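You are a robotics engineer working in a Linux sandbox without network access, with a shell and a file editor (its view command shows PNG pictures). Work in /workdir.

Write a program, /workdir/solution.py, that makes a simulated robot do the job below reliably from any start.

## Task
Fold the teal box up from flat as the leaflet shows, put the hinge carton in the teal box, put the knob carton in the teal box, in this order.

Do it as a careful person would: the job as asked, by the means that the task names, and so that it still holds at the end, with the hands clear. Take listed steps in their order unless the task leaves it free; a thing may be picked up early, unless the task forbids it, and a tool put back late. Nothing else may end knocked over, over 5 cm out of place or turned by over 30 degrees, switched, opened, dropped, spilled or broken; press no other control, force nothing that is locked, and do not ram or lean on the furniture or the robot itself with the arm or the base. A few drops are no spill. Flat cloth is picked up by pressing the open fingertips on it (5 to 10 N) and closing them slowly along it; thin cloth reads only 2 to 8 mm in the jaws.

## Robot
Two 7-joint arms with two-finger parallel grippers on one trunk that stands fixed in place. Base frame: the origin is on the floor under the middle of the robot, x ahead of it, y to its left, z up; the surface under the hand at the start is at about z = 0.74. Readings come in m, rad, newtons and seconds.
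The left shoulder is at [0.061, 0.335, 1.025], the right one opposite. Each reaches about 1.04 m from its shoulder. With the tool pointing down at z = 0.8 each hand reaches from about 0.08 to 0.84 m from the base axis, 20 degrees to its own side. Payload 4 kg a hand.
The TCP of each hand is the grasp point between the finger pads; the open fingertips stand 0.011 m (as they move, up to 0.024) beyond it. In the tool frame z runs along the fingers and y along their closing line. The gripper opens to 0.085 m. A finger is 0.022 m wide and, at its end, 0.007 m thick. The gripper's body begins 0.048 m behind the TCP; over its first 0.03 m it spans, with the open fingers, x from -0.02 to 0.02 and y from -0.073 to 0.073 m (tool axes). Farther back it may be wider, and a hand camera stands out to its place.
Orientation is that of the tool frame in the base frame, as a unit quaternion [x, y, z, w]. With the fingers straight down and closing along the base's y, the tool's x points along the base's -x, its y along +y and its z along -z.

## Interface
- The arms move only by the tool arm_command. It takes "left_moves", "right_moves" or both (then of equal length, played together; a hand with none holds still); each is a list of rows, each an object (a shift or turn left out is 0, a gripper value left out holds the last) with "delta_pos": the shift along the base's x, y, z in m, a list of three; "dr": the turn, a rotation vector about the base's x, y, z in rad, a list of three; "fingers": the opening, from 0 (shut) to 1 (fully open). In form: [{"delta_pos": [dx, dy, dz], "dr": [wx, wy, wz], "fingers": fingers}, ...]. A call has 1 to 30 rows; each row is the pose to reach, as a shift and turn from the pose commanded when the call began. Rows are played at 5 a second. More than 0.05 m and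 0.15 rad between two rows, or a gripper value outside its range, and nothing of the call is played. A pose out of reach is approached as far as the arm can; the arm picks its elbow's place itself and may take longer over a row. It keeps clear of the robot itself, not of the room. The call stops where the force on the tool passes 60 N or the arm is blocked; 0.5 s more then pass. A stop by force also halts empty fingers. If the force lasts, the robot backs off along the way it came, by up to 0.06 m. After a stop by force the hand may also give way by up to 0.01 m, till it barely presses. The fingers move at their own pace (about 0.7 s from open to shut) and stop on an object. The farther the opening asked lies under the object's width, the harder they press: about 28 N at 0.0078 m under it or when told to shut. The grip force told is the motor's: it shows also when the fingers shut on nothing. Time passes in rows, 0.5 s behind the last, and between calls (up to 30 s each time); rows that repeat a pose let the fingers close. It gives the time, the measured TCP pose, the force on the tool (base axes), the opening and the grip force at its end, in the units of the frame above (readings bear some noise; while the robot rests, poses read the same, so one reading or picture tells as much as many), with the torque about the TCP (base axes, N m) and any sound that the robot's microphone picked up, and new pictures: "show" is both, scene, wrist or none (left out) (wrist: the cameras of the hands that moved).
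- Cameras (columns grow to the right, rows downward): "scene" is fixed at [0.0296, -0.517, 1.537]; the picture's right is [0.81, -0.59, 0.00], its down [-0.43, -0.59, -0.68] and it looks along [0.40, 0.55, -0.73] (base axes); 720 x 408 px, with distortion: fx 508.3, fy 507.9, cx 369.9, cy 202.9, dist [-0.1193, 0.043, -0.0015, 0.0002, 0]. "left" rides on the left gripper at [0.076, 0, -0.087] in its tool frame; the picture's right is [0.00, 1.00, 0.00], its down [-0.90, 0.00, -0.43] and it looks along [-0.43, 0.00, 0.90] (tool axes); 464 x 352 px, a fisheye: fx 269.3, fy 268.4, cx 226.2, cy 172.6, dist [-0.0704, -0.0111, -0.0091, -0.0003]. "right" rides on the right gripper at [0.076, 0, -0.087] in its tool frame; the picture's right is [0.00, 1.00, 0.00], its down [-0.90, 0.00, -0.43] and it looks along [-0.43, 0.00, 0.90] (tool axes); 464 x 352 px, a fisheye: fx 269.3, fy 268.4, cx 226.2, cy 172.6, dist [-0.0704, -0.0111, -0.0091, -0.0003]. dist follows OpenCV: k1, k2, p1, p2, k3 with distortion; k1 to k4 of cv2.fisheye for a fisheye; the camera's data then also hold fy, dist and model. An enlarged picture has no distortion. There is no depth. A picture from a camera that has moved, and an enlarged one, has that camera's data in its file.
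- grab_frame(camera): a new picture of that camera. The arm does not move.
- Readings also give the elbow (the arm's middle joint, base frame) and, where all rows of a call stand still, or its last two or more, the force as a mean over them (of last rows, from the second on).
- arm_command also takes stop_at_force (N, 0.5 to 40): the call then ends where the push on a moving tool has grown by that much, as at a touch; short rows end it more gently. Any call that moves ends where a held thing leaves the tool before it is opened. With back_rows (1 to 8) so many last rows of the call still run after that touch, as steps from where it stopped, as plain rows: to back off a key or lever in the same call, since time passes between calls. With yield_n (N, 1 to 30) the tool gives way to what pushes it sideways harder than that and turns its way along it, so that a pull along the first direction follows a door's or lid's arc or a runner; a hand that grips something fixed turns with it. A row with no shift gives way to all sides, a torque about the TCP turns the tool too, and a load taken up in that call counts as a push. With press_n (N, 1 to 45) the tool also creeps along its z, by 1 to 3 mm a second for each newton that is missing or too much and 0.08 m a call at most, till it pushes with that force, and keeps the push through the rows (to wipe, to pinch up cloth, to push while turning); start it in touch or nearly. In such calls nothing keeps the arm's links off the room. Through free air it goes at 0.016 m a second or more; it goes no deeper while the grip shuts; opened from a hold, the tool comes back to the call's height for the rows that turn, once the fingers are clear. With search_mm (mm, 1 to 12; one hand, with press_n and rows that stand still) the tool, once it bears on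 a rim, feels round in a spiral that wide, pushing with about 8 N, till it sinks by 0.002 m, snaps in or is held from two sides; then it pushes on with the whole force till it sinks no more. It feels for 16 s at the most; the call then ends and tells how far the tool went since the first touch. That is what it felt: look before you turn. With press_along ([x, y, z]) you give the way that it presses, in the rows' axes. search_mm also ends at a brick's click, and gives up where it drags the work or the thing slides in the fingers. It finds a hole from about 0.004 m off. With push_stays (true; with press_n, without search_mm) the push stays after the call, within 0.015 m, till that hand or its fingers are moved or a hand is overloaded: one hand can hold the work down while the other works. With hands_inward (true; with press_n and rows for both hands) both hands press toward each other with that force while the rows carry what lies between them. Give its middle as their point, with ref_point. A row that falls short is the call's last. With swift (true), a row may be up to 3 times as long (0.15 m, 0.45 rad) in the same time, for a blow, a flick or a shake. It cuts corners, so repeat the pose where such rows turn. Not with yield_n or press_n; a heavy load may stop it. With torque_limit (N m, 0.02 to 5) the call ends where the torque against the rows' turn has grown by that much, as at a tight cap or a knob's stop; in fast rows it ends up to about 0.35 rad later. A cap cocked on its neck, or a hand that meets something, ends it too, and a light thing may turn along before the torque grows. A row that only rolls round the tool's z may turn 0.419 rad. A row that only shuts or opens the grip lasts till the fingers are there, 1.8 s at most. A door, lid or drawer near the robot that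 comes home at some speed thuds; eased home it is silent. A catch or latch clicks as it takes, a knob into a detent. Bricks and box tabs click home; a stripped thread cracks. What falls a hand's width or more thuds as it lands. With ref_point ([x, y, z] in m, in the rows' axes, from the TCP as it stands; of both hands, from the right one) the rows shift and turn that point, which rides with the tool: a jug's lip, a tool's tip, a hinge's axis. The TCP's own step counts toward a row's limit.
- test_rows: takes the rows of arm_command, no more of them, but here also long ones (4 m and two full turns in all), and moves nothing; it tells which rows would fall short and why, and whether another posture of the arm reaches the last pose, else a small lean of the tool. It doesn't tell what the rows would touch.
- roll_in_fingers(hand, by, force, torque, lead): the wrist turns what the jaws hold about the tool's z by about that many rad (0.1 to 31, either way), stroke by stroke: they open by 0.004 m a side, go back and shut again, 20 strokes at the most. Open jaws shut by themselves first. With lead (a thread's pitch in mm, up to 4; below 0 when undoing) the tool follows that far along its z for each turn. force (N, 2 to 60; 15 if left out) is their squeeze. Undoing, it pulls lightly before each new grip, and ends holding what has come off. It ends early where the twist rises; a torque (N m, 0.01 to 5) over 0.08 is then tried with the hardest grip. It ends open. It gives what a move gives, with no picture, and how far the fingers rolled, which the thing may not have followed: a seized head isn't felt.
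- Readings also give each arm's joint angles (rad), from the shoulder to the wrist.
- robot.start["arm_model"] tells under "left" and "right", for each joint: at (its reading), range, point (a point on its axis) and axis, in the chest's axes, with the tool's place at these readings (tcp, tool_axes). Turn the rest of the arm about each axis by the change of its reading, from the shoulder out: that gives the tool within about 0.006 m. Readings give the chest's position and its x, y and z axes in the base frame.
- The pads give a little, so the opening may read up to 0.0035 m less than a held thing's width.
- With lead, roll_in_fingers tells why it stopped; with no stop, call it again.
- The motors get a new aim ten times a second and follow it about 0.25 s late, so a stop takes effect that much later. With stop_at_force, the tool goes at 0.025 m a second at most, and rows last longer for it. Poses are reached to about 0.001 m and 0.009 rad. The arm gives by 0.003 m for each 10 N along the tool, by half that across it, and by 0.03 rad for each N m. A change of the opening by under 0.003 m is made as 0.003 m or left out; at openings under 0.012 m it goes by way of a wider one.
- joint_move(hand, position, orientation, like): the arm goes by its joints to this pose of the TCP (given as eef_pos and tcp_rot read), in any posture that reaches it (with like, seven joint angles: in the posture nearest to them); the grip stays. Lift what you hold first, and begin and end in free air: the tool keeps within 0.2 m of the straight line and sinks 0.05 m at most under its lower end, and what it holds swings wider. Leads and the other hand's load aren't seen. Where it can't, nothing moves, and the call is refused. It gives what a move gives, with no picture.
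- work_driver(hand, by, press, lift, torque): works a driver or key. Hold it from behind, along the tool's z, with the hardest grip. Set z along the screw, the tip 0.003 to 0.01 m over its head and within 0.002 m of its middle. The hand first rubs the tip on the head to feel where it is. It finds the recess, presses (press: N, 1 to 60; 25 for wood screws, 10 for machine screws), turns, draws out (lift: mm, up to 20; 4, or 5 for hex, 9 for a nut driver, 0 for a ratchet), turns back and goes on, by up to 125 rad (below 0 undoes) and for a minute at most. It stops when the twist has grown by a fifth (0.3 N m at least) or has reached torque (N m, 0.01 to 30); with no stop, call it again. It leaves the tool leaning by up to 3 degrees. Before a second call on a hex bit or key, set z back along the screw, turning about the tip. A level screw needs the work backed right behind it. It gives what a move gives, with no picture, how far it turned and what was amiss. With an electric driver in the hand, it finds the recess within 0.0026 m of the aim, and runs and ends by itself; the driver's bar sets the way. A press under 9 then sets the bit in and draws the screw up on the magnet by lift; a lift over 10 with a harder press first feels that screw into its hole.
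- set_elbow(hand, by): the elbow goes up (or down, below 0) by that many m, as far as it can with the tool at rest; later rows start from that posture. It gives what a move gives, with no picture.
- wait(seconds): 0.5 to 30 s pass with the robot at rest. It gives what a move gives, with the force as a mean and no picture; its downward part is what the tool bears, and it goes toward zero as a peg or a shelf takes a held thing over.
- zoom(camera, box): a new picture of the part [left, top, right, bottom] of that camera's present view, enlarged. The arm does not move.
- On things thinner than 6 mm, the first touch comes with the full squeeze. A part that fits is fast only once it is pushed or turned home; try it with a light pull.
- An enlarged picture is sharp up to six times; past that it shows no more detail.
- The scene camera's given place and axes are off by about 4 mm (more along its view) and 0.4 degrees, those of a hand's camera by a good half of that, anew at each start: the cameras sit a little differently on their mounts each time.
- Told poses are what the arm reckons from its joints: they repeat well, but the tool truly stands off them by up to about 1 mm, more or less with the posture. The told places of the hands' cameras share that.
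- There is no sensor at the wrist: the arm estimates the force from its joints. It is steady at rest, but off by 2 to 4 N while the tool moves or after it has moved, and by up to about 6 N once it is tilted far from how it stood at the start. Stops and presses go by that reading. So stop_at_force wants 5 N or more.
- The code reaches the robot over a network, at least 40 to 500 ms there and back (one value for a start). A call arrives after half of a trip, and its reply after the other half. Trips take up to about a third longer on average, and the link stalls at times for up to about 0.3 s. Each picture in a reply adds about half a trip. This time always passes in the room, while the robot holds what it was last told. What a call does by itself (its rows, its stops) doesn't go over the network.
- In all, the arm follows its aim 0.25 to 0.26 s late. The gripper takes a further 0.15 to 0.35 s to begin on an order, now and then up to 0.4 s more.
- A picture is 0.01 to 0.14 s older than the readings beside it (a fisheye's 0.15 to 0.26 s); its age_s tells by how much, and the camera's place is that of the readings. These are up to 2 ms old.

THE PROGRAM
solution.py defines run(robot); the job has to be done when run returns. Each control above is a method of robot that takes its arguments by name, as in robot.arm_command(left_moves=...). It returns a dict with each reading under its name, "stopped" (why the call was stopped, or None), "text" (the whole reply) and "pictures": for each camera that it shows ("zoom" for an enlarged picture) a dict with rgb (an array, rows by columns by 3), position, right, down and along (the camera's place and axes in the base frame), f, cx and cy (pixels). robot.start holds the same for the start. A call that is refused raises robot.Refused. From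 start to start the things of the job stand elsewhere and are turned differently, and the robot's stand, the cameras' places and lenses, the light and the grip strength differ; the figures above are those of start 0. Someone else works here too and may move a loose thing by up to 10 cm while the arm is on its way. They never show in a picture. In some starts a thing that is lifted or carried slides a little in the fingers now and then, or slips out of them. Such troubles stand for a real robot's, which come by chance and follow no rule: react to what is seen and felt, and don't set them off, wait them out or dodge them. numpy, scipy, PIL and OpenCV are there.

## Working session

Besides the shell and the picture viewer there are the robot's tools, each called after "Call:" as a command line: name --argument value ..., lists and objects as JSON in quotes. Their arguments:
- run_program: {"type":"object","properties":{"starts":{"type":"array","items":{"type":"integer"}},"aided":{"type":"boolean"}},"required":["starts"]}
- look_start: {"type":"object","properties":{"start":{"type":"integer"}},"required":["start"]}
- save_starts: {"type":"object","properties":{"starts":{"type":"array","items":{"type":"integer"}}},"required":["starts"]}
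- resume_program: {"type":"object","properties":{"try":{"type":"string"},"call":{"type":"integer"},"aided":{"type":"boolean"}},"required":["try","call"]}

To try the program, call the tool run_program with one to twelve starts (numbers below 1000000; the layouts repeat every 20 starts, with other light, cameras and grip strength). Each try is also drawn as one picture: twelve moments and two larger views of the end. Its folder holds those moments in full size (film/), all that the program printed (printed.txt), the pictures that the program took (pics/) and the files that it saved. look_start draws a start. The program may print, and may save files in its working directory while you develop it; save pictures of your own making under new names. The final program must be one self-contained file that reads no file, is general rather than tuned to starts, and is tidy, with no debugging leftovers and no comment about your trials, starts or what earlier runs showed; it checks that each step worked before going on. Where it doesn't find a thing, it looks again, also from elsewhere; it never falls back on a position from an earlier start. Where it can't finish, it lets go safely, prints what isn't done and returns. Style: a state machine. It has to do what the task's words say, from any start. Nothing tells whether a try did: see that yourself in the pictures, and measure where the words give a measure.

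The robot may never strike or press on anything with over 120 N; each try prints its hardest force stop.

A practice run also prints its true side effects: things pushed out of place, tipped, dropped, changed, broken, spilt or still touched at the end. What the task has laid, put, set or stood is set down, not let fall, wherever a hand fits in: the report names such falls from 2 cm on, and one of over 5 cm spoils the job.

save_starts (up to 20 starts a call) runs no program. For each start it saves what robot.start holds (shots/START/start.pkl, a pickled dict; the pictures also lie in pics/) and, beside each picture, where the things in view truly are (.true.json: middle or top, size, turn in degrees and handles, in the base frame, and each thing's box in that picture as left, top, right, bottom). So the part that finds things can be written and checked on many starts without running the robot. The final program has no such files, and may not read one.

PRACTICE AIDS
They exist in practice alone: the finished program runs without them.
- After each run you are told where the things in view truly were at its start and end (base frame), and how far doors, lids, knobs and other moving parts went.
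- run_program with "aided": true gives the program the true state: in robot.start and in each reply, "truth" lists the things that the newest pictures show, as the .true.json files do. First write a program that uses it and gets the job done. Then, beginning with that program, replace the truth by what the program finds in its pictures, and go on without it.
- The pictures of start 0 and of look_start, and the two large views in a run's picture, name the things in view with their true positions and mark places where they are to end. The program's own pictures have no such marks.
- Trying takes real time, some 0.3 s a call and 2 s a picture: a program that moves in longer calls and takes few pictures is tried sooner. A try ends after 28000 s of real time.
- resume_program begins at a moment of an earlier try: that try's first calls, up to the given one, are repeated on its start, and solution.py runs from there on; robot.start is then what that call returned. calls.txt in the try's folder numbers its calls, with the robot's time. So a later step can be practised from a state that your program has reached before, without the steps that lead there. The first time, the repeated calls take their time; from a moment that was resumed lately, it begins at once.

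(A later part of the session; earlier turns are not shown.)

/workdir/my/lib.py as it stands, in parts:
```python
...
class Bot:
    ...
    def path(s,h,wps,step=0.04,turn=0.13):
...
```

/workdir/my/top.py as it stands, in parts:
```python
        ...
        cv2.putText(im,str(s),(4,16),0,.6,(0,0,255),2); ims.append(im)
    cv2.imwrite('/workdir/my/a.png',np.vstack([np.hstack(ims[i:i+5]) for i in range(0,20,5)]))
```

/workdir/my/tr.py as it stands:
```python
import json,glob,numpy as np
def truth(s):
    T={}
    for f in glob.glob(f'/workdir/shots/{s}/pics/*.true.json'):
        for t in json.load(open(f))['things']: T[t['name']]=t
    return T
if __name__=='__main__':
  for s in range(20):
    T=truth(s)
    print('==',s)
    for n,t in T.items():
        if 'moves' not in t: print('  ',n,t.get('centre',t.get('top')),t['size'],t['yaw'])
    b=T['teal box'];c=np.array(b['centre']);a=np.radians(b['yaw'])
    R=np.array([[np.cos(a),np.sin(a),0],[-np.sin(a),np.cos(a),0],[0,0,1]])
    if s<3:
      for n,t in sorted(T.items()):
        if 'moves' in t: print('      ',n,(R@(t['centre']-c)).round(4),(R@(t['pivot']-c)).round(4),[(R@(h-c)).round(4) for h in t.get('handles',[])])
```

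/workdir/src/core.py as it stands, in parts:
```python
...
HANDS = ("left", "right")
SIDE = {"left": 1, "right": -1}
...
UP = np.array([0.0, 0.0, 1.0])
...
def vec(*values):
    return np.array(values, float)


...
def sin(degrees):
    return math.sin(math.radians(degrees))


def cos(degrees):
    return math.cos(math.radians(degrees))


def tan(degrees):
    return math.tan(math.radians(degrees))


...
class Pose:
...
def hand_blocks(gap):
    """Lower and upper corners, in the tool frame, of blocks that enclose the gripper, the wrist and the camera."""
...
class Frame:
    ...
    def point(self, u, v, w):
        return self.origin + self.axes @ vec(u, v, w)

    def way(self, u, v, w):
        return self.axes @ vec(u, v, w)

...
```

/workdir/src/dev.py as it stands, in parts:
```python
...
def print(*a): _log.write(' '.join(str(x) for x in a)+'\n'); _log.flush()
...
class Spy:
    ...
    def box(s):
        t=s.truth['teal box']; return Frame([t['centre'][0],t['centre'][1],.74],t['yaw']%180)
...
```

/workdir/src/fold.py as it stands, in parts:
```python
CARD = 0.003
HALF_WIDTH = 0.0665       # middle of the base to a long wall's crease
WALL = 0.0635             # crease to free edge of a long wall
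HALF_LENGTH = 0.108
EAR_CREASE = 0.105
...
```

View /workdir/start0/pics/000_scene.png

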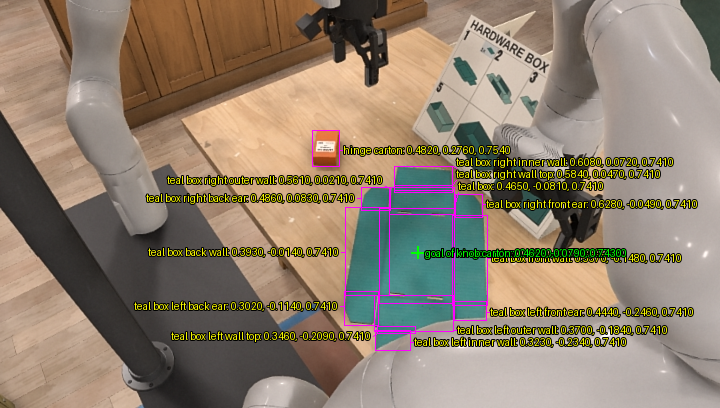

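```bash
cd /workdir && cat > my/lk.py <<'EOF'
import sys,glob,pickle,cv2,numpy as np,os
fs=sorted(glob.glob('/workdir/runs/%s/look*.pkl'%sys.argv[1])); fs=eval('fs['+sys.argv[2]+']')
rows=[]
for f in fs:
    d=pickle.load(open(f,'rb')); P=d['pics']; ims=[]
    for c in ('scene','left','right'):
        if c in P:
            im=P[c]['rgb'][...,::-1].copy(); im=cv2.resize(im,None,fx=352/im.shape[0],fy=352/im.shape[0])
        else: im=np.zeros((352,621 if c=='scene' else 464,3),np.uint8)
        ims.append(im)
    r=np.hstack(ims); cv2.putText(r,os.path.basename(f),(4,16),0,.5,(0,0,255),2); rows.append(r)
cv2.imwrite('/workdir/my/a.png',np.vstack(rows))
EOF
python3 my/lk.py 045_start6 0:13:4; python3 -c "
import pickle
d=pickle.load(open('/workdir/runs/045_start6/look124_ear.pkl','rb'))
print(d['now']); print({k:v for k,v in d['pics']['left'].items() if k!='rgb'})
for k,t in d['truth'].items(): print(k,t)
"
```

```text
{'LNe': 82.5, 'Low': 0.0, 'Lwt': -0.0, 'Nw': 77.3, 'Liw': -0.0, 'LFe': 82.5, 'Fw': 73.2, 'RNe': -8.6, 'Row': -0.0, 'Rwt': 0.0, 'RFe': 79.5, 'Riw': 0.0}
{'position': array([0.6932, 0.2131, 1.0702]), 'right': array([-0.483 , -0.8756, -0.0032]), 'down': array([-0.7914,  0.435 ,  0.4295]), 'along': array([-0.3746,  0.21  , -0.903 ]), 'f': 269.3, 'cx': 226.2, 'cy': 172.6, 'fy': 268.4, 'dist': array([-0.0704, -0.0111, -0.0091, -0.0003]), 'model': 'fisheye', 'age_s': 0.185}
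teal box {'name': 'teal box', 'centre': [0.541, 0.099, 0.742], 'size': [0.216, 0.133, 0.003], 'yaw': -119.0, 'tilt': 0, 'foot_top_z': [0.74, 0.743]}
hinge carton {'name': 'hinge carton', 'centre': [0.572, 0.388, 0.754], 'size': [0.052, 0.095, 0.028], 'yaw': -83.0, 'tilt': 0, 'foot_top_z': [0.74, 0.768]}
teal box inside {'name': 'teal box inside', 'top': [0.544, 0.097, 0.743], 'size': [0.172, 0.106], 'yaw': -119.0}
knob carton {'name': 'knob carton', 'centre': [0.686, -0.31, 0.754], 'size': [0.045, 0.08, 0.028], 'yaw': 40.0, 'tilt': 0, 'foot_top_z': [0.74, 0.768]}
teal box left front ear {'name': 'teal box left front ear', 'centre': [0.555, 0.215, 0.778], 'handles': [[0.578, 0.206, 0.779]], 'moves': 'turns', 'axis': [0.19, -0.11, -0.98], 'pivot': [0.528, 0.226, 0.773], 'now': 82.5, 'shut_open': [90.0, 0.0]}
teal box left outer wall {'name': 'teal box left outer wall', 'centre': [0.609, 0.221, 0.742], 'moves': 'turns', 'axis': [0.87, -0.49, 0.0], 'pivot': [0.593, 0.193, 0.741], 'now': 0.0, 'shut_open': [90.0, 0.0]}
teal box left wall top {'name': 'teal box left wall top', 'centre': [0.626, 0.251, 0.742], 'moves': 'turns', 'axis': [0.87, -0.49, 0.0], 'pivot': [0.624, 0.248, 0.742], 'now': -0.0, 'shut_open': [90.0, 0.0]}
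teal box front wall {'name': 'teal box front wall', 'centre': [0.476, 0.134, 0.772], 'moves': 'turns', 'axis': [0.49, 0.87, 0.0], 'pivot': [0.482, 0.131, 0.742], 'now': 77.3, 'shut_open': [90.0, 0.0]}
teal box left inner wall {'name': 'teal box left inner wall', 'centre': [0.643, 0.281, 0.742], 'handles': [[0.654, 0.301, 0.742]], 'moves': 'turns', 'axis': [0.87, -0.49, 0.0], 'pivot': [0.628, 0.254, 0.742], 'now': -0.0, 'shut_open': [90.0, 0.0]}
teal box left back ear {'name': 'teal box left back ear', 'centre': [0.635, 0.171, 0.779], 'handles': [[0.615, 0.185, 0.782]], 'moves': 'turns', 'axis': [0.25, -0.14, 0.96], 'pivot': [0.658, 0.153, 0.772], 'now': 82.5, 'shut_open': [90.0, 0.0]}
teal box back wall {'name': 'teal box back wall', 'centre': [0.607, 0.062, 0.772], 'moves': 'turns', 'axis': [-0.49, -0.87, 0.0], 'pivot': [0.599, 0.066, 0.742], 'now': 73.2, 'shut_open': [90.0, 0.0]}
teal box right front ear {'name': 'teal box right front ear', 'centre': [0.407, 0.019, 0.77], 'handles': [[0.393, -0.001, 0.765]], 'moves': 'turns', 'axis': [-0.19, 0.11, 0.98], 'pivot': [0.425, 0.043, 0.773], 'now': -8.6, 'shut_open': [90.0, 0.0]}
teal box right outer wall {'name': 'teal box right outer wall', 'centre': [0.472, -0.024, 0.741], 'moves': 'turns', 'axis': [-0.87, 0.49, 0.0], 'pivot': [0.488, 0.004, 0.742], 'now': -0.0, 'shut_open': [90.0, 0.0]}
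teal box right wall top {'name': 'teal box right wall top', 'centre': [0.455, -0.054, 0.742], 'moves': 'turns', 'axis': [-0.87, 0.49, 0.0], 'pivot': [0.457, -0.051, 0.741], 'now': 0.0, 'shut_open': [90.0, 0.0]}
leaflet {'name': 'leaflet', 'centre': [0.856, 0.092, 0.873], 'size': [0.42, 0.193, 0.265], 'yaw': -90.0, 'tilt': 0, 'foot_top_z': [0.74, 1.005]}
teal box right back ear {'name': 'teal box right back ear', 'centre': [0.528, -0.021, 0.779], 'handles': [[0.504, -0.013, 0.782]], 'moves': 'turns', 'axis': [-0.25, 0.14, -0.96], 'pivot': [0.555, -0.03, 0.772], 'now': 79.5, 'shut_open': [90.0, 0.0]}
teal box right inner wall {'name': 'teal box right inner wall', 'centre': [0.438, -0.084, 0.742], 'handles': [[0.427, -0.104, 0.742]], 'moves': 'turns', 'axis': [-0.87, 0.49, 0.0], 'pivot': [0.454, -0.057, 0.742], 'now': 0.0, 'shut_open': [90.0, 0.0]}
```

View /workdir/my/a.png

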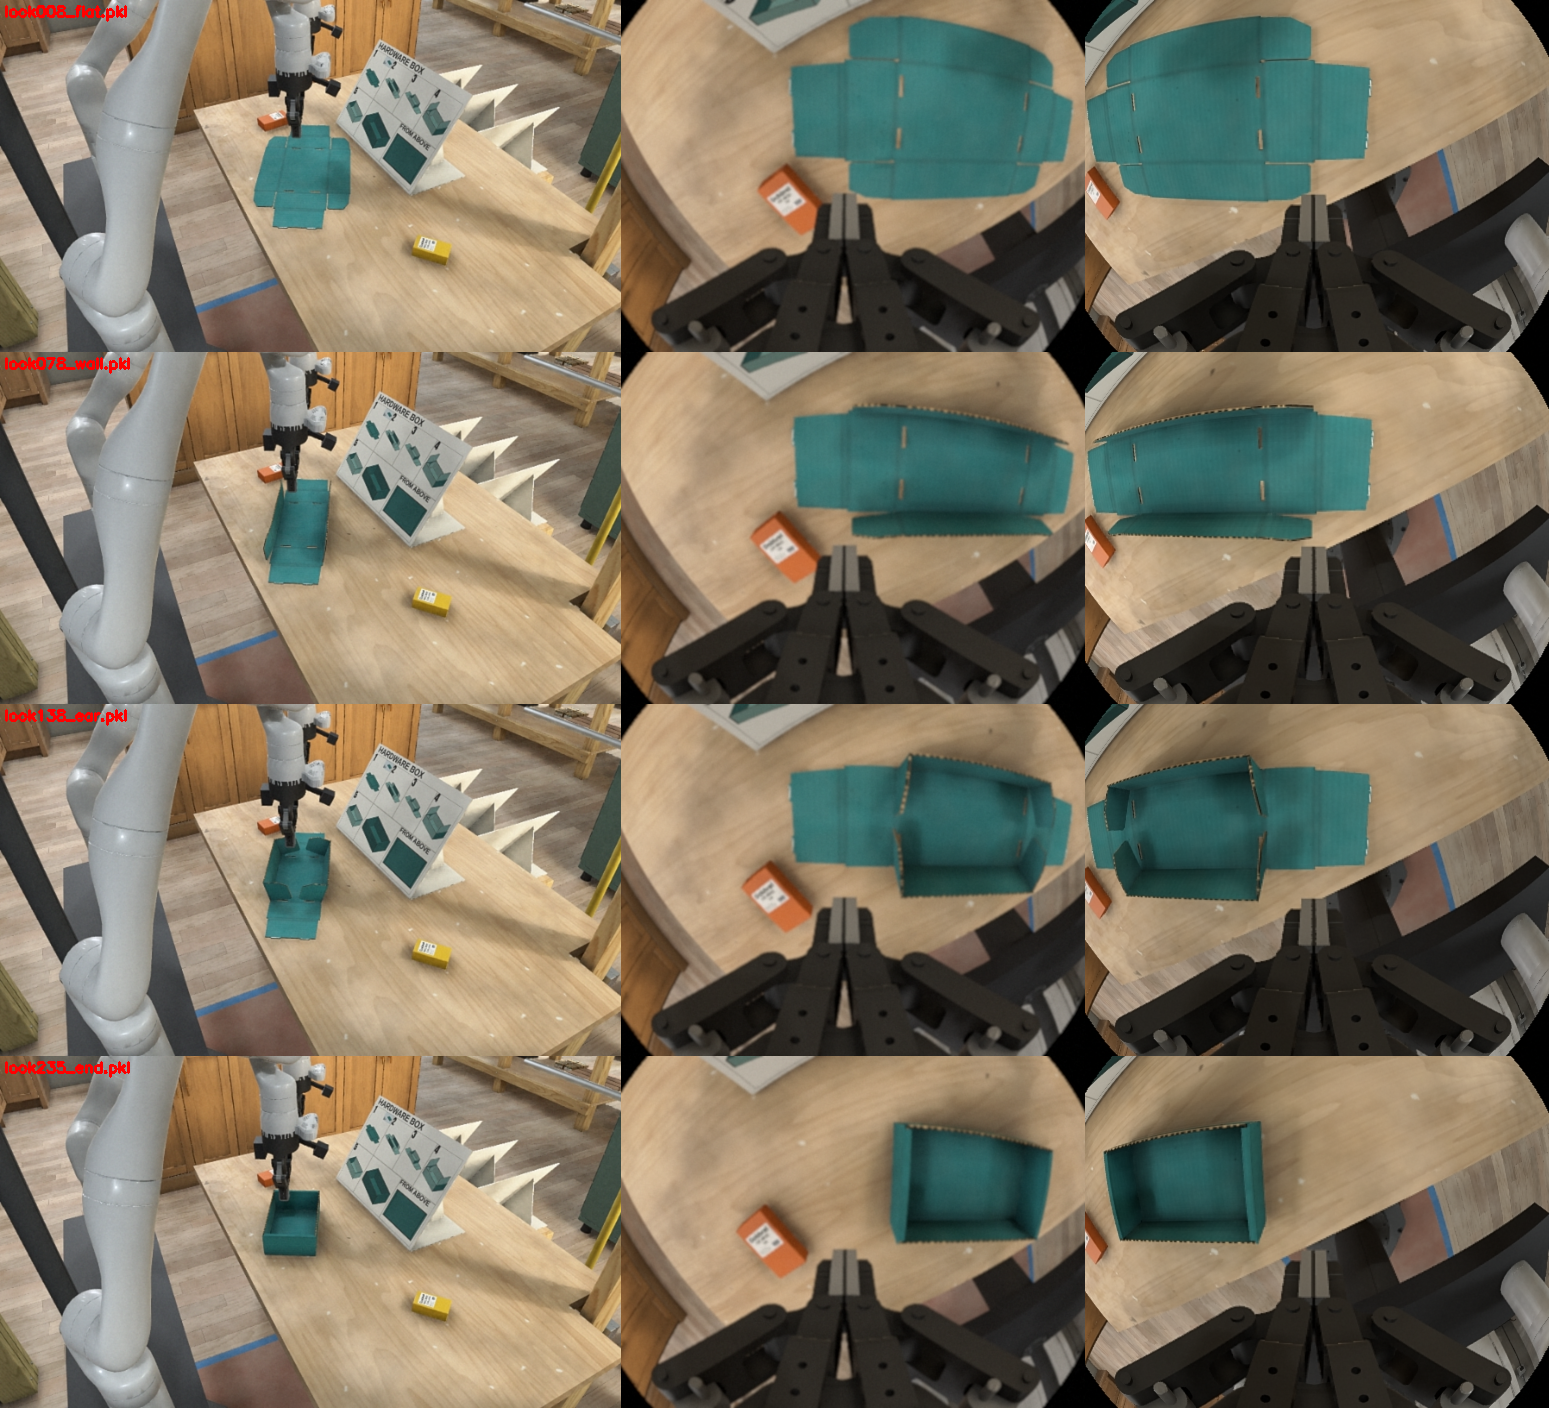

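```bash
cd /workdir && python3 - <<'EOF'
import sys; sys.path.insert(0,'my')
from tr import truth
import numpy as np
for s in range(20):
    T=truth(s); b=T['teal box']; a=np.radians(b['yaw']%180); c=np.array(b['centre'])
    R=np.array([[np.cos(a),np.sin(a),0],[-np.sin(a),np.cos(a),0],[0,0,1]])
    o=[]
    for n in ('hinge carton','knob carton'):
        t=T.get(n)
        o.append('-' if not t else '%s xy%s uv%s rel%d'%(n[0],t['centre'][:2],((R@(t['centre']-c))[:2]*1000).round(),(t['yaw']+90-b['yaw'])%180))
    print(s,b['centre'],b['yaw']%180,b['foot_top_z'][0],*o, [k for k in T if 'teal' not in k and 'carton' not in k and k!='leaflet'])
EOF
ls runs/*/look*.pkl | wc -l; ls -d runs/*/look*flat.pkl
```

```text
0 [0.465, -0.081, 0.741] 47.0 0.74 h xy[0.482, 0.276] uv[273. 231.] rel5 k xy[0.379, -0.346] uv[-252. -118.] rel71 []
1 [0.441, 0.046, 0.741] 75.0 0.74 h xy[0.543, 0.356] uv[326. -18.] rel93 k xy[0.417, -0.383] uv[-421.  -88.] rel67 []
2 [0.441, 0.123, 0.741] 83.0 0.74 h xy[0.36, 0.434] uv[299. 118.] rel177 k xy[0.429, -0.259] uv[-381.  -35.] rel74 []
3 [0.482, -0.005, 0.741] 119.0 0.74 h xy[0.605, 0.299] uv[ 206. -255.] rel161 k xy[0.38, -0.31] uv[-217.  237.] rel28 []
4 [0.414, 0.021, 0.741] 81.0 0.74 h xy[0.528, 0.362] uv[355. -59.] rel17 k xy[0.379, -0.332] uv[-354.  -21.] rel142 []
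5 [0.443, 0.008, 0.741] 81.0 0.74 h xy[0.459, 0.326] uv[317.  34.] rel128 k xy[0.48, -0.314] uv[-312.  -87.] rel135 []
6 [0.562, 0.113, 0.741] 61.0 0.74 h xy[0.572, 0.388] uv[245. 125.] rel126 k xy[0.686, -0.31] uv[-310. -314.] rel69 []
7 [0.575, -0.023, 0.741] 64.0 0.74 h xy[0.582, 0.307] uv[300. 138.] rel83 k xy[0.457, -0.455] uv[-440.  -83.] rel8 []
8 [0.563, -0.08, 0.741] 83.0 0.74 h xy[0.414, 0.262] uv[321. 190.] rel91 k xy[0.457, -0.374] uv[-305.   69.] rel70 []
9 [0.376, -0.121, 0.741] 50.0 0.74 h xy[0.273, 0.245] uv[214. 314.] rel18 k xy[0.554, -0.412] uv[-109. -323.] rel178 []
10 [0.437, 0.115, 0.741] 79.0 0.74 h xy[0.3, 0.331] uv[186. 176.] rel150 k xy[0.433, -0.317] uv[-425.  -79.] rel38 []
11 [0.419, -0.039, 0.741] 107.0 0.74 h xy[0.515, 0.31] uv[ 306. -194.] rel96 k xy[0.374, -0.297] uv[-234.  118.] rel139 []
12 [0.435, 0.08, 0.741] 93.0 0.74 h xy[0.55, 0.381] uv[ 295. -131.] rel53 k xy[0.424, -0.304] uv[-383.   31.] rel83 []
13 [0.391, 0.001, 0.741] 77.0 0.74 h xy[0.53, 0.279] uv[302. -73.] rel174 k xy[0.512, -0.33] uv[-295. -192.] rel171 []
14 [0.415, 0.087, 0.741] 106.0 0.74 h xy[0.52, 0.332] uv[ 207. -168.] rel166 k xy[0.555, -0.235] uv[-348.  -46.] rel64 []
15 [0.444, 0.089, 0.741] 81.0 0.74 h xy[0.509, 0.471] uv[387.  -4.] rel165 k xy[0.337, -0.321] uv[-422.   42.] rel2 []
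16 [0.549, 0.048, 0.741] 69.0 0.74 h xy[0.505, 0.445] uv[355. 183.] rel35 k xy[0.58, -0.289] uv[-304. -150.] rel96 []
17 [0.388, 0.079, 0.741] 93.0 0.74 h xy[0.492, 0.415] uv[ 330. -121.] rel114 k xy[0.549, -0.208] uv[-295. -146.] rel178 []
18 [0.507, -0.044, 0.741] 67.0 0.74 h xy[0.52, 0.335] uv[354. 136.] rel53 k xy[0.419, -0.312] uv[-281.  -24.] rel105 []
19 [0.546, 0.067, 0.741] 80.0 0.74 h xy[0.487, 0.424] uv[341. 120.] rel22 k xy[0.689, -0.127] uv[-166. -175.] rel59 []
181
runs/035_start13/look006_flat.pkl
runs/037_start0/look006_flat.pkl
runs/037_start3/look006_flat.pkl
runs/037_start7/look006_flat.pkl
runs/037_start9/look007_flat.pkl
runs/038_start0/look007_flat.pkl
runs/038_start7/look007_flat.pkl
runs/041_start0/look008_flat.pkl
runs/041_start6/look008_flat.pkl
runs/041_start7/look008_flat.pkl
runs/041_start9/look009_flat.pkl
runs/045_start0/look008_flat.pkl
runs/045_start17/look008_flat.pkl
runs/045_start6/look008_flat.pkl
runs/045_start9/look009_flat.pkl
```

```bash
cd /workdir && cat > src/picture.py <<'EOF'


class Picture:
    """A camera picture that knows where points of the room fall in it.

    `mount` is how the camera sits off its told place: a shift and a turn, in its own axes.
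    """

    def __init__(self, data, mount=np.zeros(6)):
        told = np.column_stack([data["right"], data["down"], data["along"]])
        self.data = data
        self.position = data["position"] + told @ mount[:3]
        self.axes = told @ Rotation.from_rotvec(mount[3:]).as_matrix()

    def project(self, points):
        """Pixel (column, row) of each point; points out of sight land outside the picture."""
        local = (points - self.position) @ self.axes
        off_axis = np.hypot(local[..., 0], local[..., 1]) + 1e-9
        angle = np.arctan2(off_axis, local[..., 2])
        fisheye = self.data["model"] == "fisheye"
        widest = 1.25 if fisheye else 0.85
        beyond, angle = (angle - widest).clip(min=0), angle.clip(max=widest)
        if fisheye:
            radius = angle * np.polyval([*self.data["dist"][::-1], 1.0], angle ** 2)
        else:
            k1, k2, _, _, k3 = self.data["dist"]
            radius = np.tan(angle) * np.polyval([k3, k2, k1, 1.0], np.tan(angle) ** 2)
        flat = local[..., :2] * ((radius + beyond) / off_axis)[..., None]
        return flat * (self.data["f"], self.data["fy"]) + (self.data["cx"], self.data["cy"])

    def sample(self, image, points):
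        """The values of `image`, which is as large as the picture, at these points of the room; 0 outside it."""
        return cv2.remap(image, self.project(points).astype(np.float32), None, cv2.INTER_LINEAR)
EOF
cat > src/model.py <<'EOF'


def polygon(*corners):
    """An outline with its sides cut into short pieces, so that they can bend in a picture."""
    corners = np.array(corners, float)
    return np.vstack([np.linspace(a, b, math.ceil(np.linalg.norm(b - a) / 0.025), endpoint=False)
                      for a, b in zip(corners, np.roll(corners, -1, axis=0))])


def flap(length, root, tip):
    """Outline (away from the crease, along it) of a panel with these half widths at its crease and at its free edge."""
    return polygon((0, -root), (length, -tip), (length, tip), (0, root))


def cut_edge(*corners):
    """The strip between a panel's two faces along these corners of its outline."""
    return polygon(*[(*corner, CARD / 2) for corner in corners], *[(*corner, -CARD / 2) for corner in corners[::-1]])


BASE_PANEL = flap(2 * HALF_LENGTH, HALF_WIDTH, HALF_WIDTH)
WALL_PANEL = flap(WALL, EAR_CREASE, EAR_CREASE)
WALL_EDGE = cut_edge((WALL, -EAR_CREASE), (WALL, EAR_CREASE))
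EAR_CORNERS = ((0, 0.062), (0.035, 0.059), (0.06, 0.047), (0.06, 0.0025))
EAR_PANEL = polygon((0, 0.0025), *EAR_CORNERS)
EAR_EDGE = cut_edge(*EAR_CORNERS[:3])
END_PANELS = (flap(0.0635, HALF_WIDTH, HALF_WIDTH), flap(0.0068, 0.063, 0.063), flap(0.0605, 0.063, 0.06))


class Box(Frame):
    """The box as last seen: x, y and yaw, then the angle of each crease, all in m and degrees."""

    WALLS = {-1: 3, 1: 4}
    EARS = {("left", -1): 5, ("left", 1): 6, ("right", -1): 7, ("right", 1): 8}
    ENDS = {"left": slice(9, 12), "right": slice(12, 15)}

    def __init__(self, values):
        super().__init__((values[0], values[1], TABLE), values[2])
        self.values = values

    def wall(self, side):
        return self.values[self.WALLS[side]]

    def ear(self, hand, side):
        return self.values[self.EARS[hand, side]]

    def end(self, hand):
        """The angles of the outer wall, the wall top and the inner wall at this hand's end."""
        return self.values[self.ENDS[hand]]

    def wall_axes(self, side):
        """The ways up a long wall and square to it, inward."""
        angle = self.wall(side)
        return self.way(0, side * cos(angle), sin(angle)), self.way(0, -side * sin(angle), cos(angle))

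    def panels(self):
        """Each panel's crease, its axes (away from the crease, along it, square to the card), outline and cut edge."""
        u, v, _ = self.axes.T
        yield self.point(-HALF_LENGTH, 0, CARD / 2), (u, v, UP), BASE_PANEL, None
        for side in self.WALLS:
            crease, (rise, inward) = self.point(0, side * HALF_WIDTH, CARD / 2), self.wall_axes(side)
            yield crease, (rise, u, inward), WALL_PANEL, WALL_EDGE
            for hand in HANDS:
                along, angle = SIDE[hand] * u, self.ear(hand, side)
                axes = along * cos(angle) + inward * sin(angle), rise, inward * cos(angle) - along * sin(angle)
                yield crease + along * EAR_CREASE, axes, EAR_PANEL, EAR_EDGE
        for hand in HANDS:
            along, crease = SIDE[hand] * u, self.point(SIDE[hand] * HALF_LENGTH, 0, CARD / 2)
            for angle, outline in zip(np.cumsum(self.end(hand)), END_PANELS):
                away = along * cos(angle) + UP * sin(angle)
                yield crease, (away, v, UP * cos(angle) - along * sin(angle)), outline, None
                crease = crease + away * outline[:, 0].max()

    def shapes(self, eye):
        """Outlines to paint one over the other as seen from `eye`, each with whether it is teal."""
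        layers = []
        for crease, axes, outline, edge in self.panels():
            axes = np.array(axes)
            middle, near = crease + outline @ axes[:2], axes[2] * math.copysign(CARD / 2, axes[2] @ (eye - crease))
            rim = [] if edge is None else [(crease + edge @ axes, False)]
            layers.append((middle[:, 2].max(), [(middle - near, True), *rim, (middle + near, True)]))
        return [shape for _, shapes in sorted(layers, key=lambda layer: layer[0]) for shape in shapes]
EOF
cat > src/sight.py <<'EOF'


def ramp(values, low, high):
    return np.clip((values - low) / (high - low), 0, 1)


def tealness(rgb):
    red, green, blue = rgb.astype(np.float32).transpose(2, 0, 1)
    return ramp((green - red) / (green + red + 10), -0.01, 0.21) * ramp((blue - green) / (blue + green + 10), 0.2, 0.12)


def paint(picture, shapes, size):
    """The shapes as they would show in the picture, were it `size` (columns, rows) large."""
    rows, columns = picture.data["rgb"].shape[:2]
    canvas = np.zeros(size[::-1], np.uint8)
    pixels = (picture.project(np.vstack([points for points, _ in shapes])) + 0.5) * size / (columns, rows) - 0.5
    pixels, first = np.rint(pixels * 16).astype(np.int32), 0
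    for points, filled in shapes:
        cv2.fillPoly(canvas, [pixels[first:first + len(points)]], 255 * filled, shift=4)
        first += len(points)
    return canvas


def uncovered(picture, hands):
    """1 where the picture shows the room, 0 where a hand at one of these poses or the lens's rim is in the way."""
    rgb = picture.data["rgb"]
    free = np.ones(rgb.shape[:2], np.uint8)
    grid = np.array(list(itertools.product((0, 0.5, 1), repeat=3)))
    for pose in hands:
        for low, high in zip(*hand_blocks(pose.gap)):
            points = (low + (high - low) * grid) @ pose.axes.T + pose.position
            if ((points - picture.position) @ picture.axes[:, 2]).min() > 0.02:
                cv2.fillConvexPoly(free, cv2.convexHull(picture.project(points).astype(np.int32)), 0)
    free[cv2.blur(rgb.max(axis=2), (5, 5)) < 10] = 0
    return cv2.erode(free, np.ones((5, 5), np.uint8)).astype(np.float32)


class View:
    """A picture as evidence for one thing: how much each pixel looks like it, and which pixels count."""

    LEVELS = (8, 4, 2, 1)

    def __init__(self, picture, likeness, weight):
        rows, columns = likeness.shape
        self.picture = picture
        self.levels = {level: [cv2.resize(image, (columns // level, rows // level), interpolation=cv2.INTER_AREA)
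                               for image in (likeness, weight)] for level in self.LEVELS}

    def residual(self, thing, level, picture=None):
        """The thing as it would show less the thing as it does, in the picture made `level` times smaller."""
        picture, (likeness, weight) = picture or self.picture, self.levels[level]
        rows, columns = likeness.shape
        canvas = paint(picture, thing.shapes(picture.position), (3 * columns, 3 * rows))
        painted = cv2.resize(canvas, (columns, rows), interpolation=cv2.INTER_AREA) * np.float32(1 / 255)
        return cv2.GaussianBlur((painted - likeness) * weight, (5, 5), 1.0).ravel()


def residuals(views, thing, level):
    return np.concatenate([view.residual(thing, level) for view in views])


def misfit(views, thing):
    """The share of the thing's pixels that disagree with the pictures."""
    shown = sum((likeness * weight).sum() for likeness, weight in (view.levels[2] for view in views))
    return (np.abs(residuals(views, thing, 2)) > 0.5).sum() / max(shown, 1.0)


def refine(residual, values, nudges, doubts, rounds=3):
    """Gauss-Newton steps, with slopes taken over `nudges` and each value trusted to within its doubt."""
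    start, stiffness = values, 2.5 * (nudges / doubts) ** 2
    for _ in range(rounds):
        slopes = np.array([residual(values + nudge) - residual(values - nudge) for nudge in np.diag(nudges)]) / 2
        step = np.linalg.solve(slopes @ slopes.T + np.diag(stiffness), slopes @ residual(values) + stiffness * (values - start) / nudges)
        values = values - nudges * step.clip(-6, 6)
        if np.abs(step).max() < 0.3:
            break
    return values


END_STATES = ((0, 0, 0), (0, 3, 25), (0, 10, 50), (20, 20, 60), (45, 33, 76), (45, 10, 30), (70, 50, 85), (90, 87, 93))
CREASE_STATES = ([(index, range(0, 111, 10)) for index in Box.WALLS.values()] + [(index, END_STATES) for index in Box.ENDS.values()]
                 + [(index, range(-15, 121, 15)) for index in Box.EARS.values()])


def fit_box(views, box):
    """The place and the crease angles, near those of `box`, that explain the views best."""
    def cost(values):
        return np.square(residuals(views, Box(values), level)).sum()

    values = box.values
    for level in View.LEVELS:
        for index, states in CREASE_STATES:
            trials = np.tile(values, (len(states), 1))
            trials[:, index] = states
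            best = min(trials, key=cost)
            if cost(best) < cost(values) - 2:
                values = best
        values = refine(lambda values: residuals(views, Box(values), level), values, level * vec(0.001, 0.001, 0.4, *[1.5] * 12),
                        vec(0.05, 0.05, 15, *[12] * 12))
    return Box(values)


def box_view(picture, hands):
    teal = tealness(picture.data["rgb"])
    _, labels, stats, _ = cv2.connectedComponentsWithStats(cv2.dilate((teal > 0.6).astype(np.uint8), np.ones((7, 7), np.uint8)))
    largest = 1 + np.argmax(np.append(stats[1:, cv2.CC_STAT_AREA], 0))
    return View(picture, teal * (labels == largest), uncovered(picture, hands))
EOF
cat > my/v.py <<'EOF'
import sys,glob,pickle,time,os
src=lambda n:open('/workdir/src/%s.py'%n).read()
exec(src('core'))
TABLE=.74;CARD=.003;HALF_WIDTH=.0665;WALL=.0635;HALF_LENGTH=.108;EAR_CREASE=.105
exec(src('picture')); exec(src('model')); exec(src('sight'))
np.set_printoptions(precision=1,suppress=True,linewidth=200)
KEYS='Fw Nw LFe LNe RFe RNe Low Lwt Liw Row Rwt Riw'.split()
def tvalues(d):
    T=d['truth']; b=T['teal box']; yaw=b['yaw']%180
    ax=[t['axis'] for n,t in T.items() if n.endswith(('front wall','back wall'))]
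    if ax:
        y2=np.degrees(np.arctan2(ax[0][1],ax[0][0]))%180
        if abs(y2-yaw)<1.2: yaw=(yaw+y2)/2
    return vec(*b['centre'][:2],yaw,*[d.get('now',{}).get(k,0) for k in KEYS])
def poses(d): return [Pose(**p) for p in d['poses'].values()]
def overlay(view,thing,sc=2):
    rgb=view.picture.data['rgb']; im=cv2.resize(rgb[...,::-1],None,fx=sc,fy=sc,interpolation=cv2.INTER_CUBIC)
    c=paint(view.picture,thing.shapes(view.picture.position),im.shape[1::-1]); e=cv2.Canny(c,50,100)>0; im[e]=(0,0,255)
    w=cv2.resize(view.levels[1][1],im.shape[1::-1])<.5; im[w]=im[w]//2+(80,0,0)
    return im
EOF
cat > my/v1.py <<'EOF'
exec(open('/workdir/my/v.py').read())
fs=sorted(glob.glob('/workdir/runs/%s/look*.pkl'%sys.argv[1])); box=None; ims=[]
for f in fs:
    d=pickle.load(open(f,'rb'))
    if len(d['pics'])<3: continue
    tv=tvalues(d)
    if box is None: box=Box(tv+vec(.01,-.01,3,*[0]*12))
    views=[box_view(Picture(d['pics'][h]),poses(d)) for h in HANDS]
    t=time.time(); box=fit_box(views,box); e=box.values-tv
    print(os.path.basename(f)[4:-4].ljust(11),'%.1fs mis %.3f'%(time.time()-t,misfit(views,box)),e[:2]*1000,'%.1f'%e[2],' '.join('%d/%d'%(a,b) for a,b in zip(box.values[3:].round(),tv[3:].round())))
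    ims.append(np.hstack([overlay(v,box)[:520] for v in views]))
cv2.imwrite('/workdir/my/a.png',np.vstack(eval('ims['+sys.argv[2]+']')))
EOF
python3 my/v1.py 045_start6 0:13:5
```

```text
008_flat    1.4s mis 0.003 [ 1.5 -1.8] 0.1 -9/0 -5/0 1/0 0/0 -2/0 -3/0 -2/0 0/0 3/0 -2/0 2/0 -1/0
026_bit     1.1s mis 0.003 [ 1.  -2.1] 0.2 -5/18 -6/0 5/0 1/0 3/0 -3/0 -2/0 -11/0 14/0 -2/0 -10/0 12/0
043_wall    1.2s mis 0.005 [ 1.1 -2. ] -0.2 84/84 -5/0 0/-1 1/0 -2/-1 -4/0 0/0 -14/0 15/0 -2/0 -3/0 4/0
062_bit     1.0s mis 0.005 [ 2.  -2.6] 0.0 83/82 9/17 0/-1 2/0 -2/-1 -3/0 0/0 -14/0 15/0 -2/0 7/0 -7/0
078_wall    1.1s mis 0.004 [ 1.9 -2.6] -0.3 83/82 87/85 0/-1 -9/-9 -2/-1 -11/-9 -2/0 -3/0 6/0 -2/0 3/0 -4/0
094_ear     1.1s mis 0.004 [ 2.  -2.4] -0.0 78/77 87/85 0/-1 -9/-9 80/80 -11/-9 -3/0 5/0 -1/0 -2/0 9/0 -10/0
109_ear     1.1s mis 0.003 [ 1.3 -1.9] 0.1 74/73 87/85 79/82 -8/-9 79/80 -11/-9 -3/0 7/0 -3/0 -1/0 4/0 -5/0
124_ear     1.1s mis 0.002 [ 1.5 -2.6] -0.1 74/73 80/77 79/82 80/82 79/80 -10/-9 -3/0 1/0 3/0 -1/0 2/0 -6/0
138_ear     1.2s mis 0.003 [ 2.3 -1.3] 0.1 74/73 79/76 80/82 81/82 79/80 81/82 -4/0 5/0 1/0 1/0 -6/0 1/0
155_endbit  1.1s mis 0.003 [ 1.8 -1.9] -0.1 74/73 79/76 79/82 80/82 80/79 82/82 -2/0 -1/0 30/29 0/0 2/0 -6/0
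192_end     1.1s mis 0.002 [ 1.  -1.9] 0.2 88/88 94/91 84/90 83/90 79/79 82/82 92/90 96/88 93/92 0/0 -6/0 4/0
208_endbit  1.1s mis 0.001 [ 2.4 -1. ] 0.0 89/88 93/91 85/90 86/90 78/79 81/82 92/90 96/88 93/92 0/0 19/0 -6/23
235_end     1.2s mis 0.000 [ 0.3 -0.4] 0.0 88/89 94/89 85/90 87/90 85/90 86/90 93/90 100/88 89/92 96/90 88/85 93/94
256_in      1.1s mis 0.245 [-1.8  0.2] -0.1 109/89 96/89 88/90 126/90 92/90 88/90 92/90 98/88 90/92 97/90 83/85 87/94
279_in      1.2s mis 0.540 [-2.2 -0.1] -0.3 110/89 96/89 87/90 129/90 93/90 88/90 92/90 98/88 90/92 97/90 83/85 80/94
```

```bash
cd /workdir && python3 my/v1.py 045_start6 '1:12:5' >/dev/null
```

```text
(no output)
```

View /workdir/my/a.png

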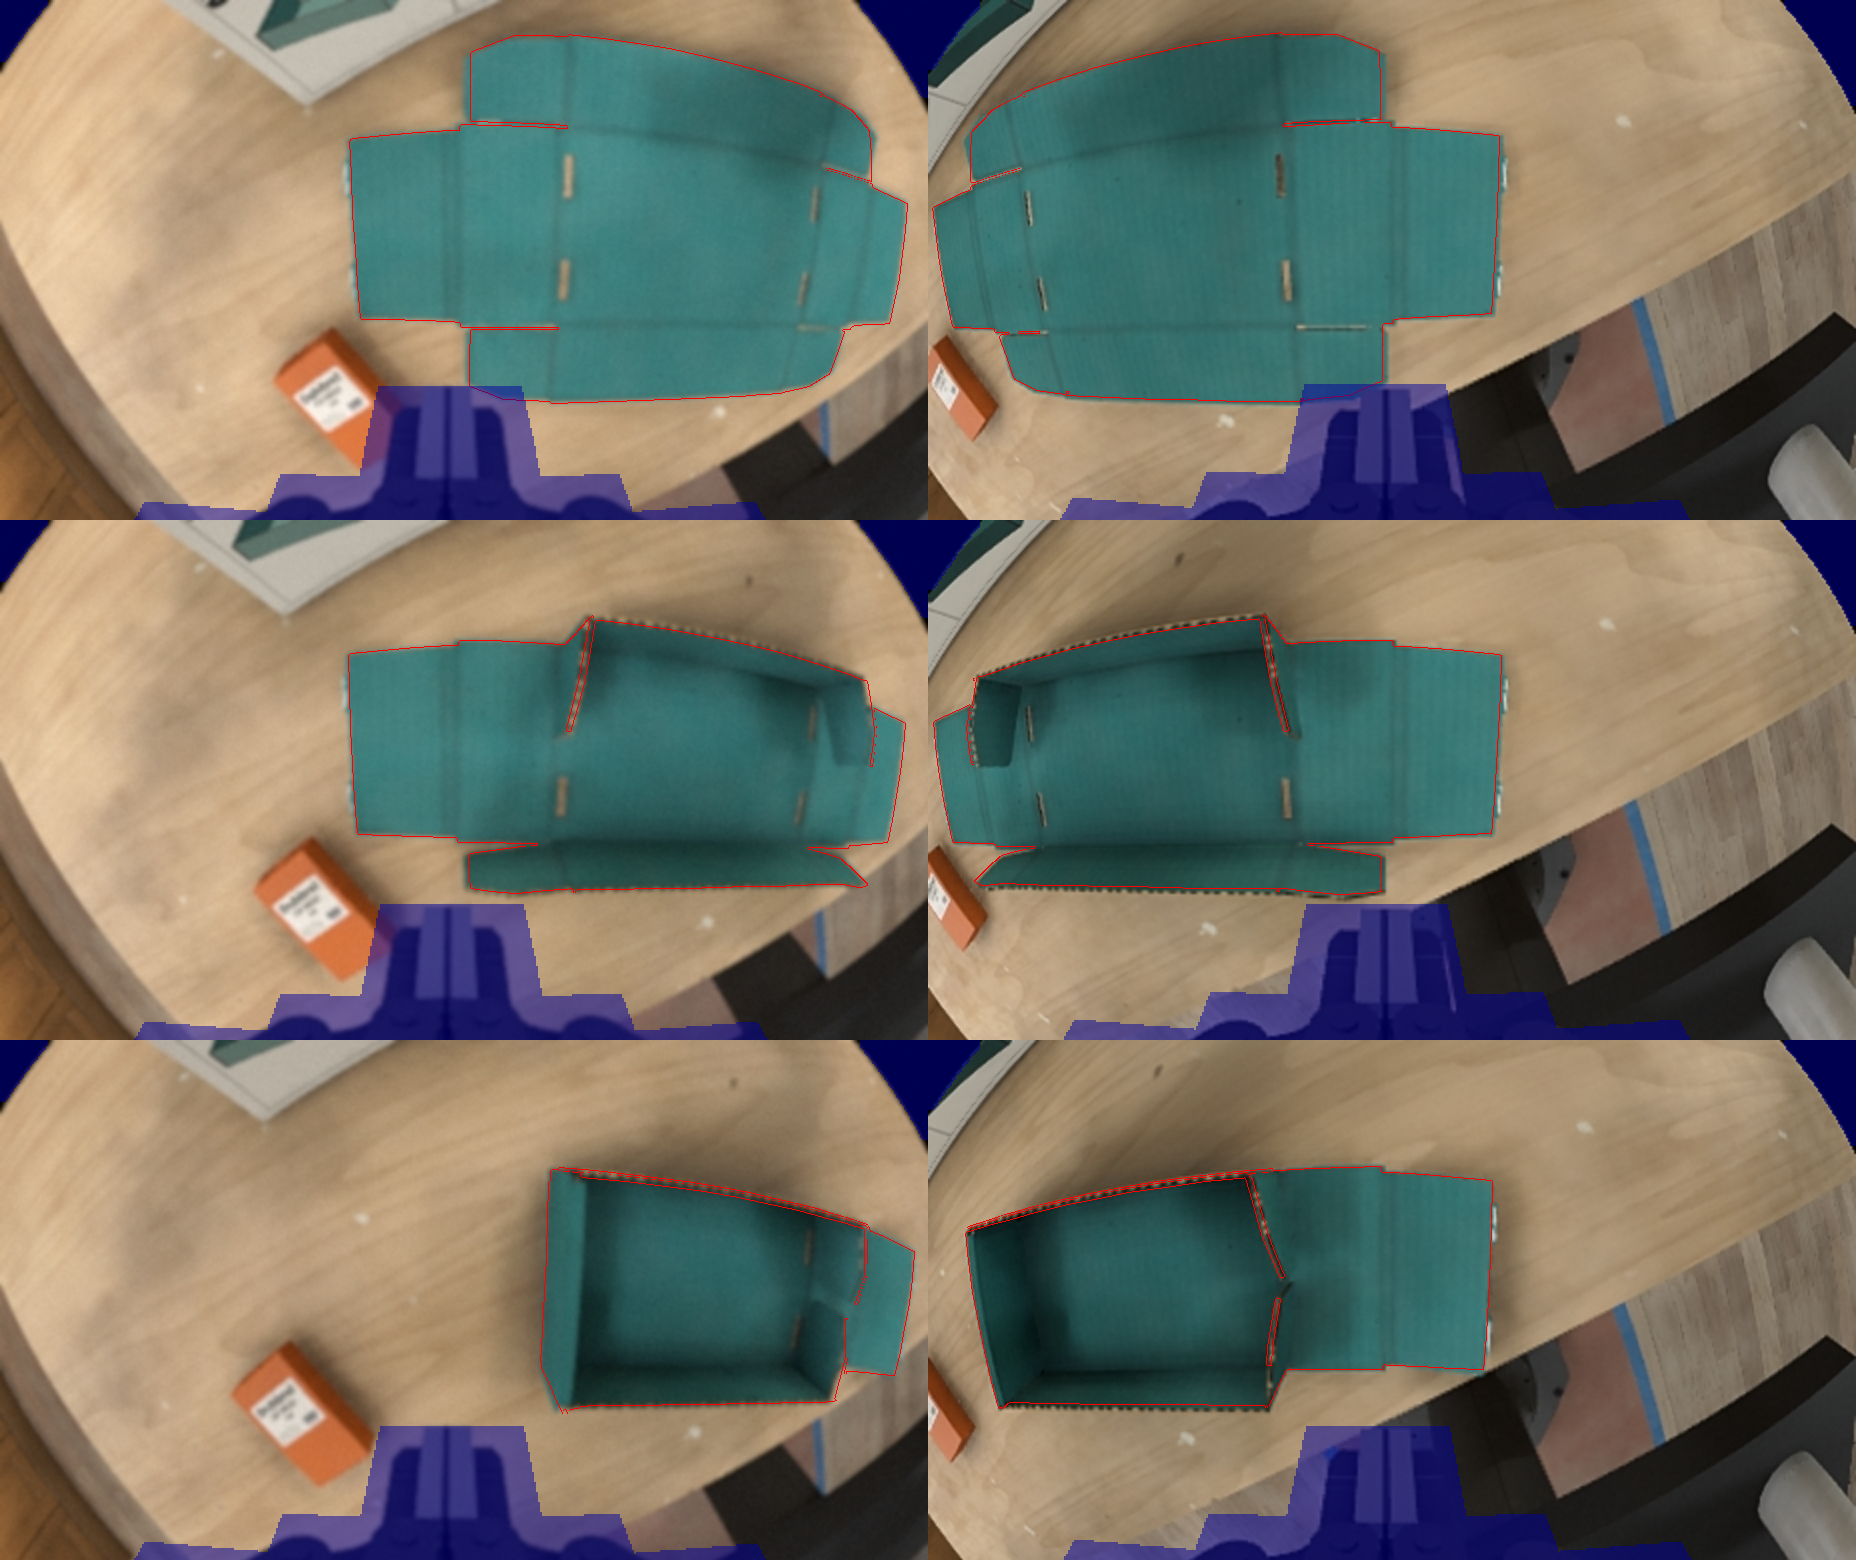

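```bash
cd /workdir && cat > my/v2.py <<'EOF'
exec(open('/workdir/my/v.py').read())
ims=[]
for n in ('look008_flat','look026_bit'):
    d=pickle.load(open('/workdir/runs/045_start6/%s.pkl'%n,'rb')); tv=tvalues(d); print(tv, tv[:2]*1000, [d['pics'][h]['position']*1000 for h in HANDS])
    views=[box_view(Picture(d['pics'][h]),poses(d)) for h in HANDS]
    ims.append(np.hstack([overlay(v,Box(tv))[:440] for v in views]))
    for k,t in d['truth'].items():
        if 'back' in k: print(k,t['centre'],t['now'],t.get('handles'))
cv2.imwrite('/workdir/my/a.png',np.vstack(ims))
EOF
python3 my/v2.py
```

```text
[ 0.6  0.1 60.8  0.   0.   0.   0.   0.   0.   0.   0.   0.   0.   0.   0. ] [562. 113.] [array([ 710.3,  224.4, 1069.9]), array([ 545.9,  -73.4, 1071.2])]
teal box left back ear [0.712, 0.184, 0.741] 0.0 [[0.72, 0.208, 0.741]]
teal box back wall [0.647, 0.066, 0.741] 0.0 None
teal box right back ear [0.581, -0.052, 0.741] 0.0 [[0.565, -0.071, 0.741]]
[ 0.6  0.1 61.2 18.1  0.  -0.   0.   0.   0.   0.  -0.  -0.   0.   0.   0. ] [558. 110.] [array([ 710.6,  224. , 1069.6]), array([ 545.2,  -73.4, 1071.7])]
teal box left back ear [0.706, 0.183, 0.751] -0.0 [[0.714, 0.206, 0.75]]
teal box back wall [0.643, 0.064, 0.751] 18.1 None
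teal box right back ear [0.577, -0.054, 0.751] 0.0 [[0.562, -0.074, 0.75]]
```

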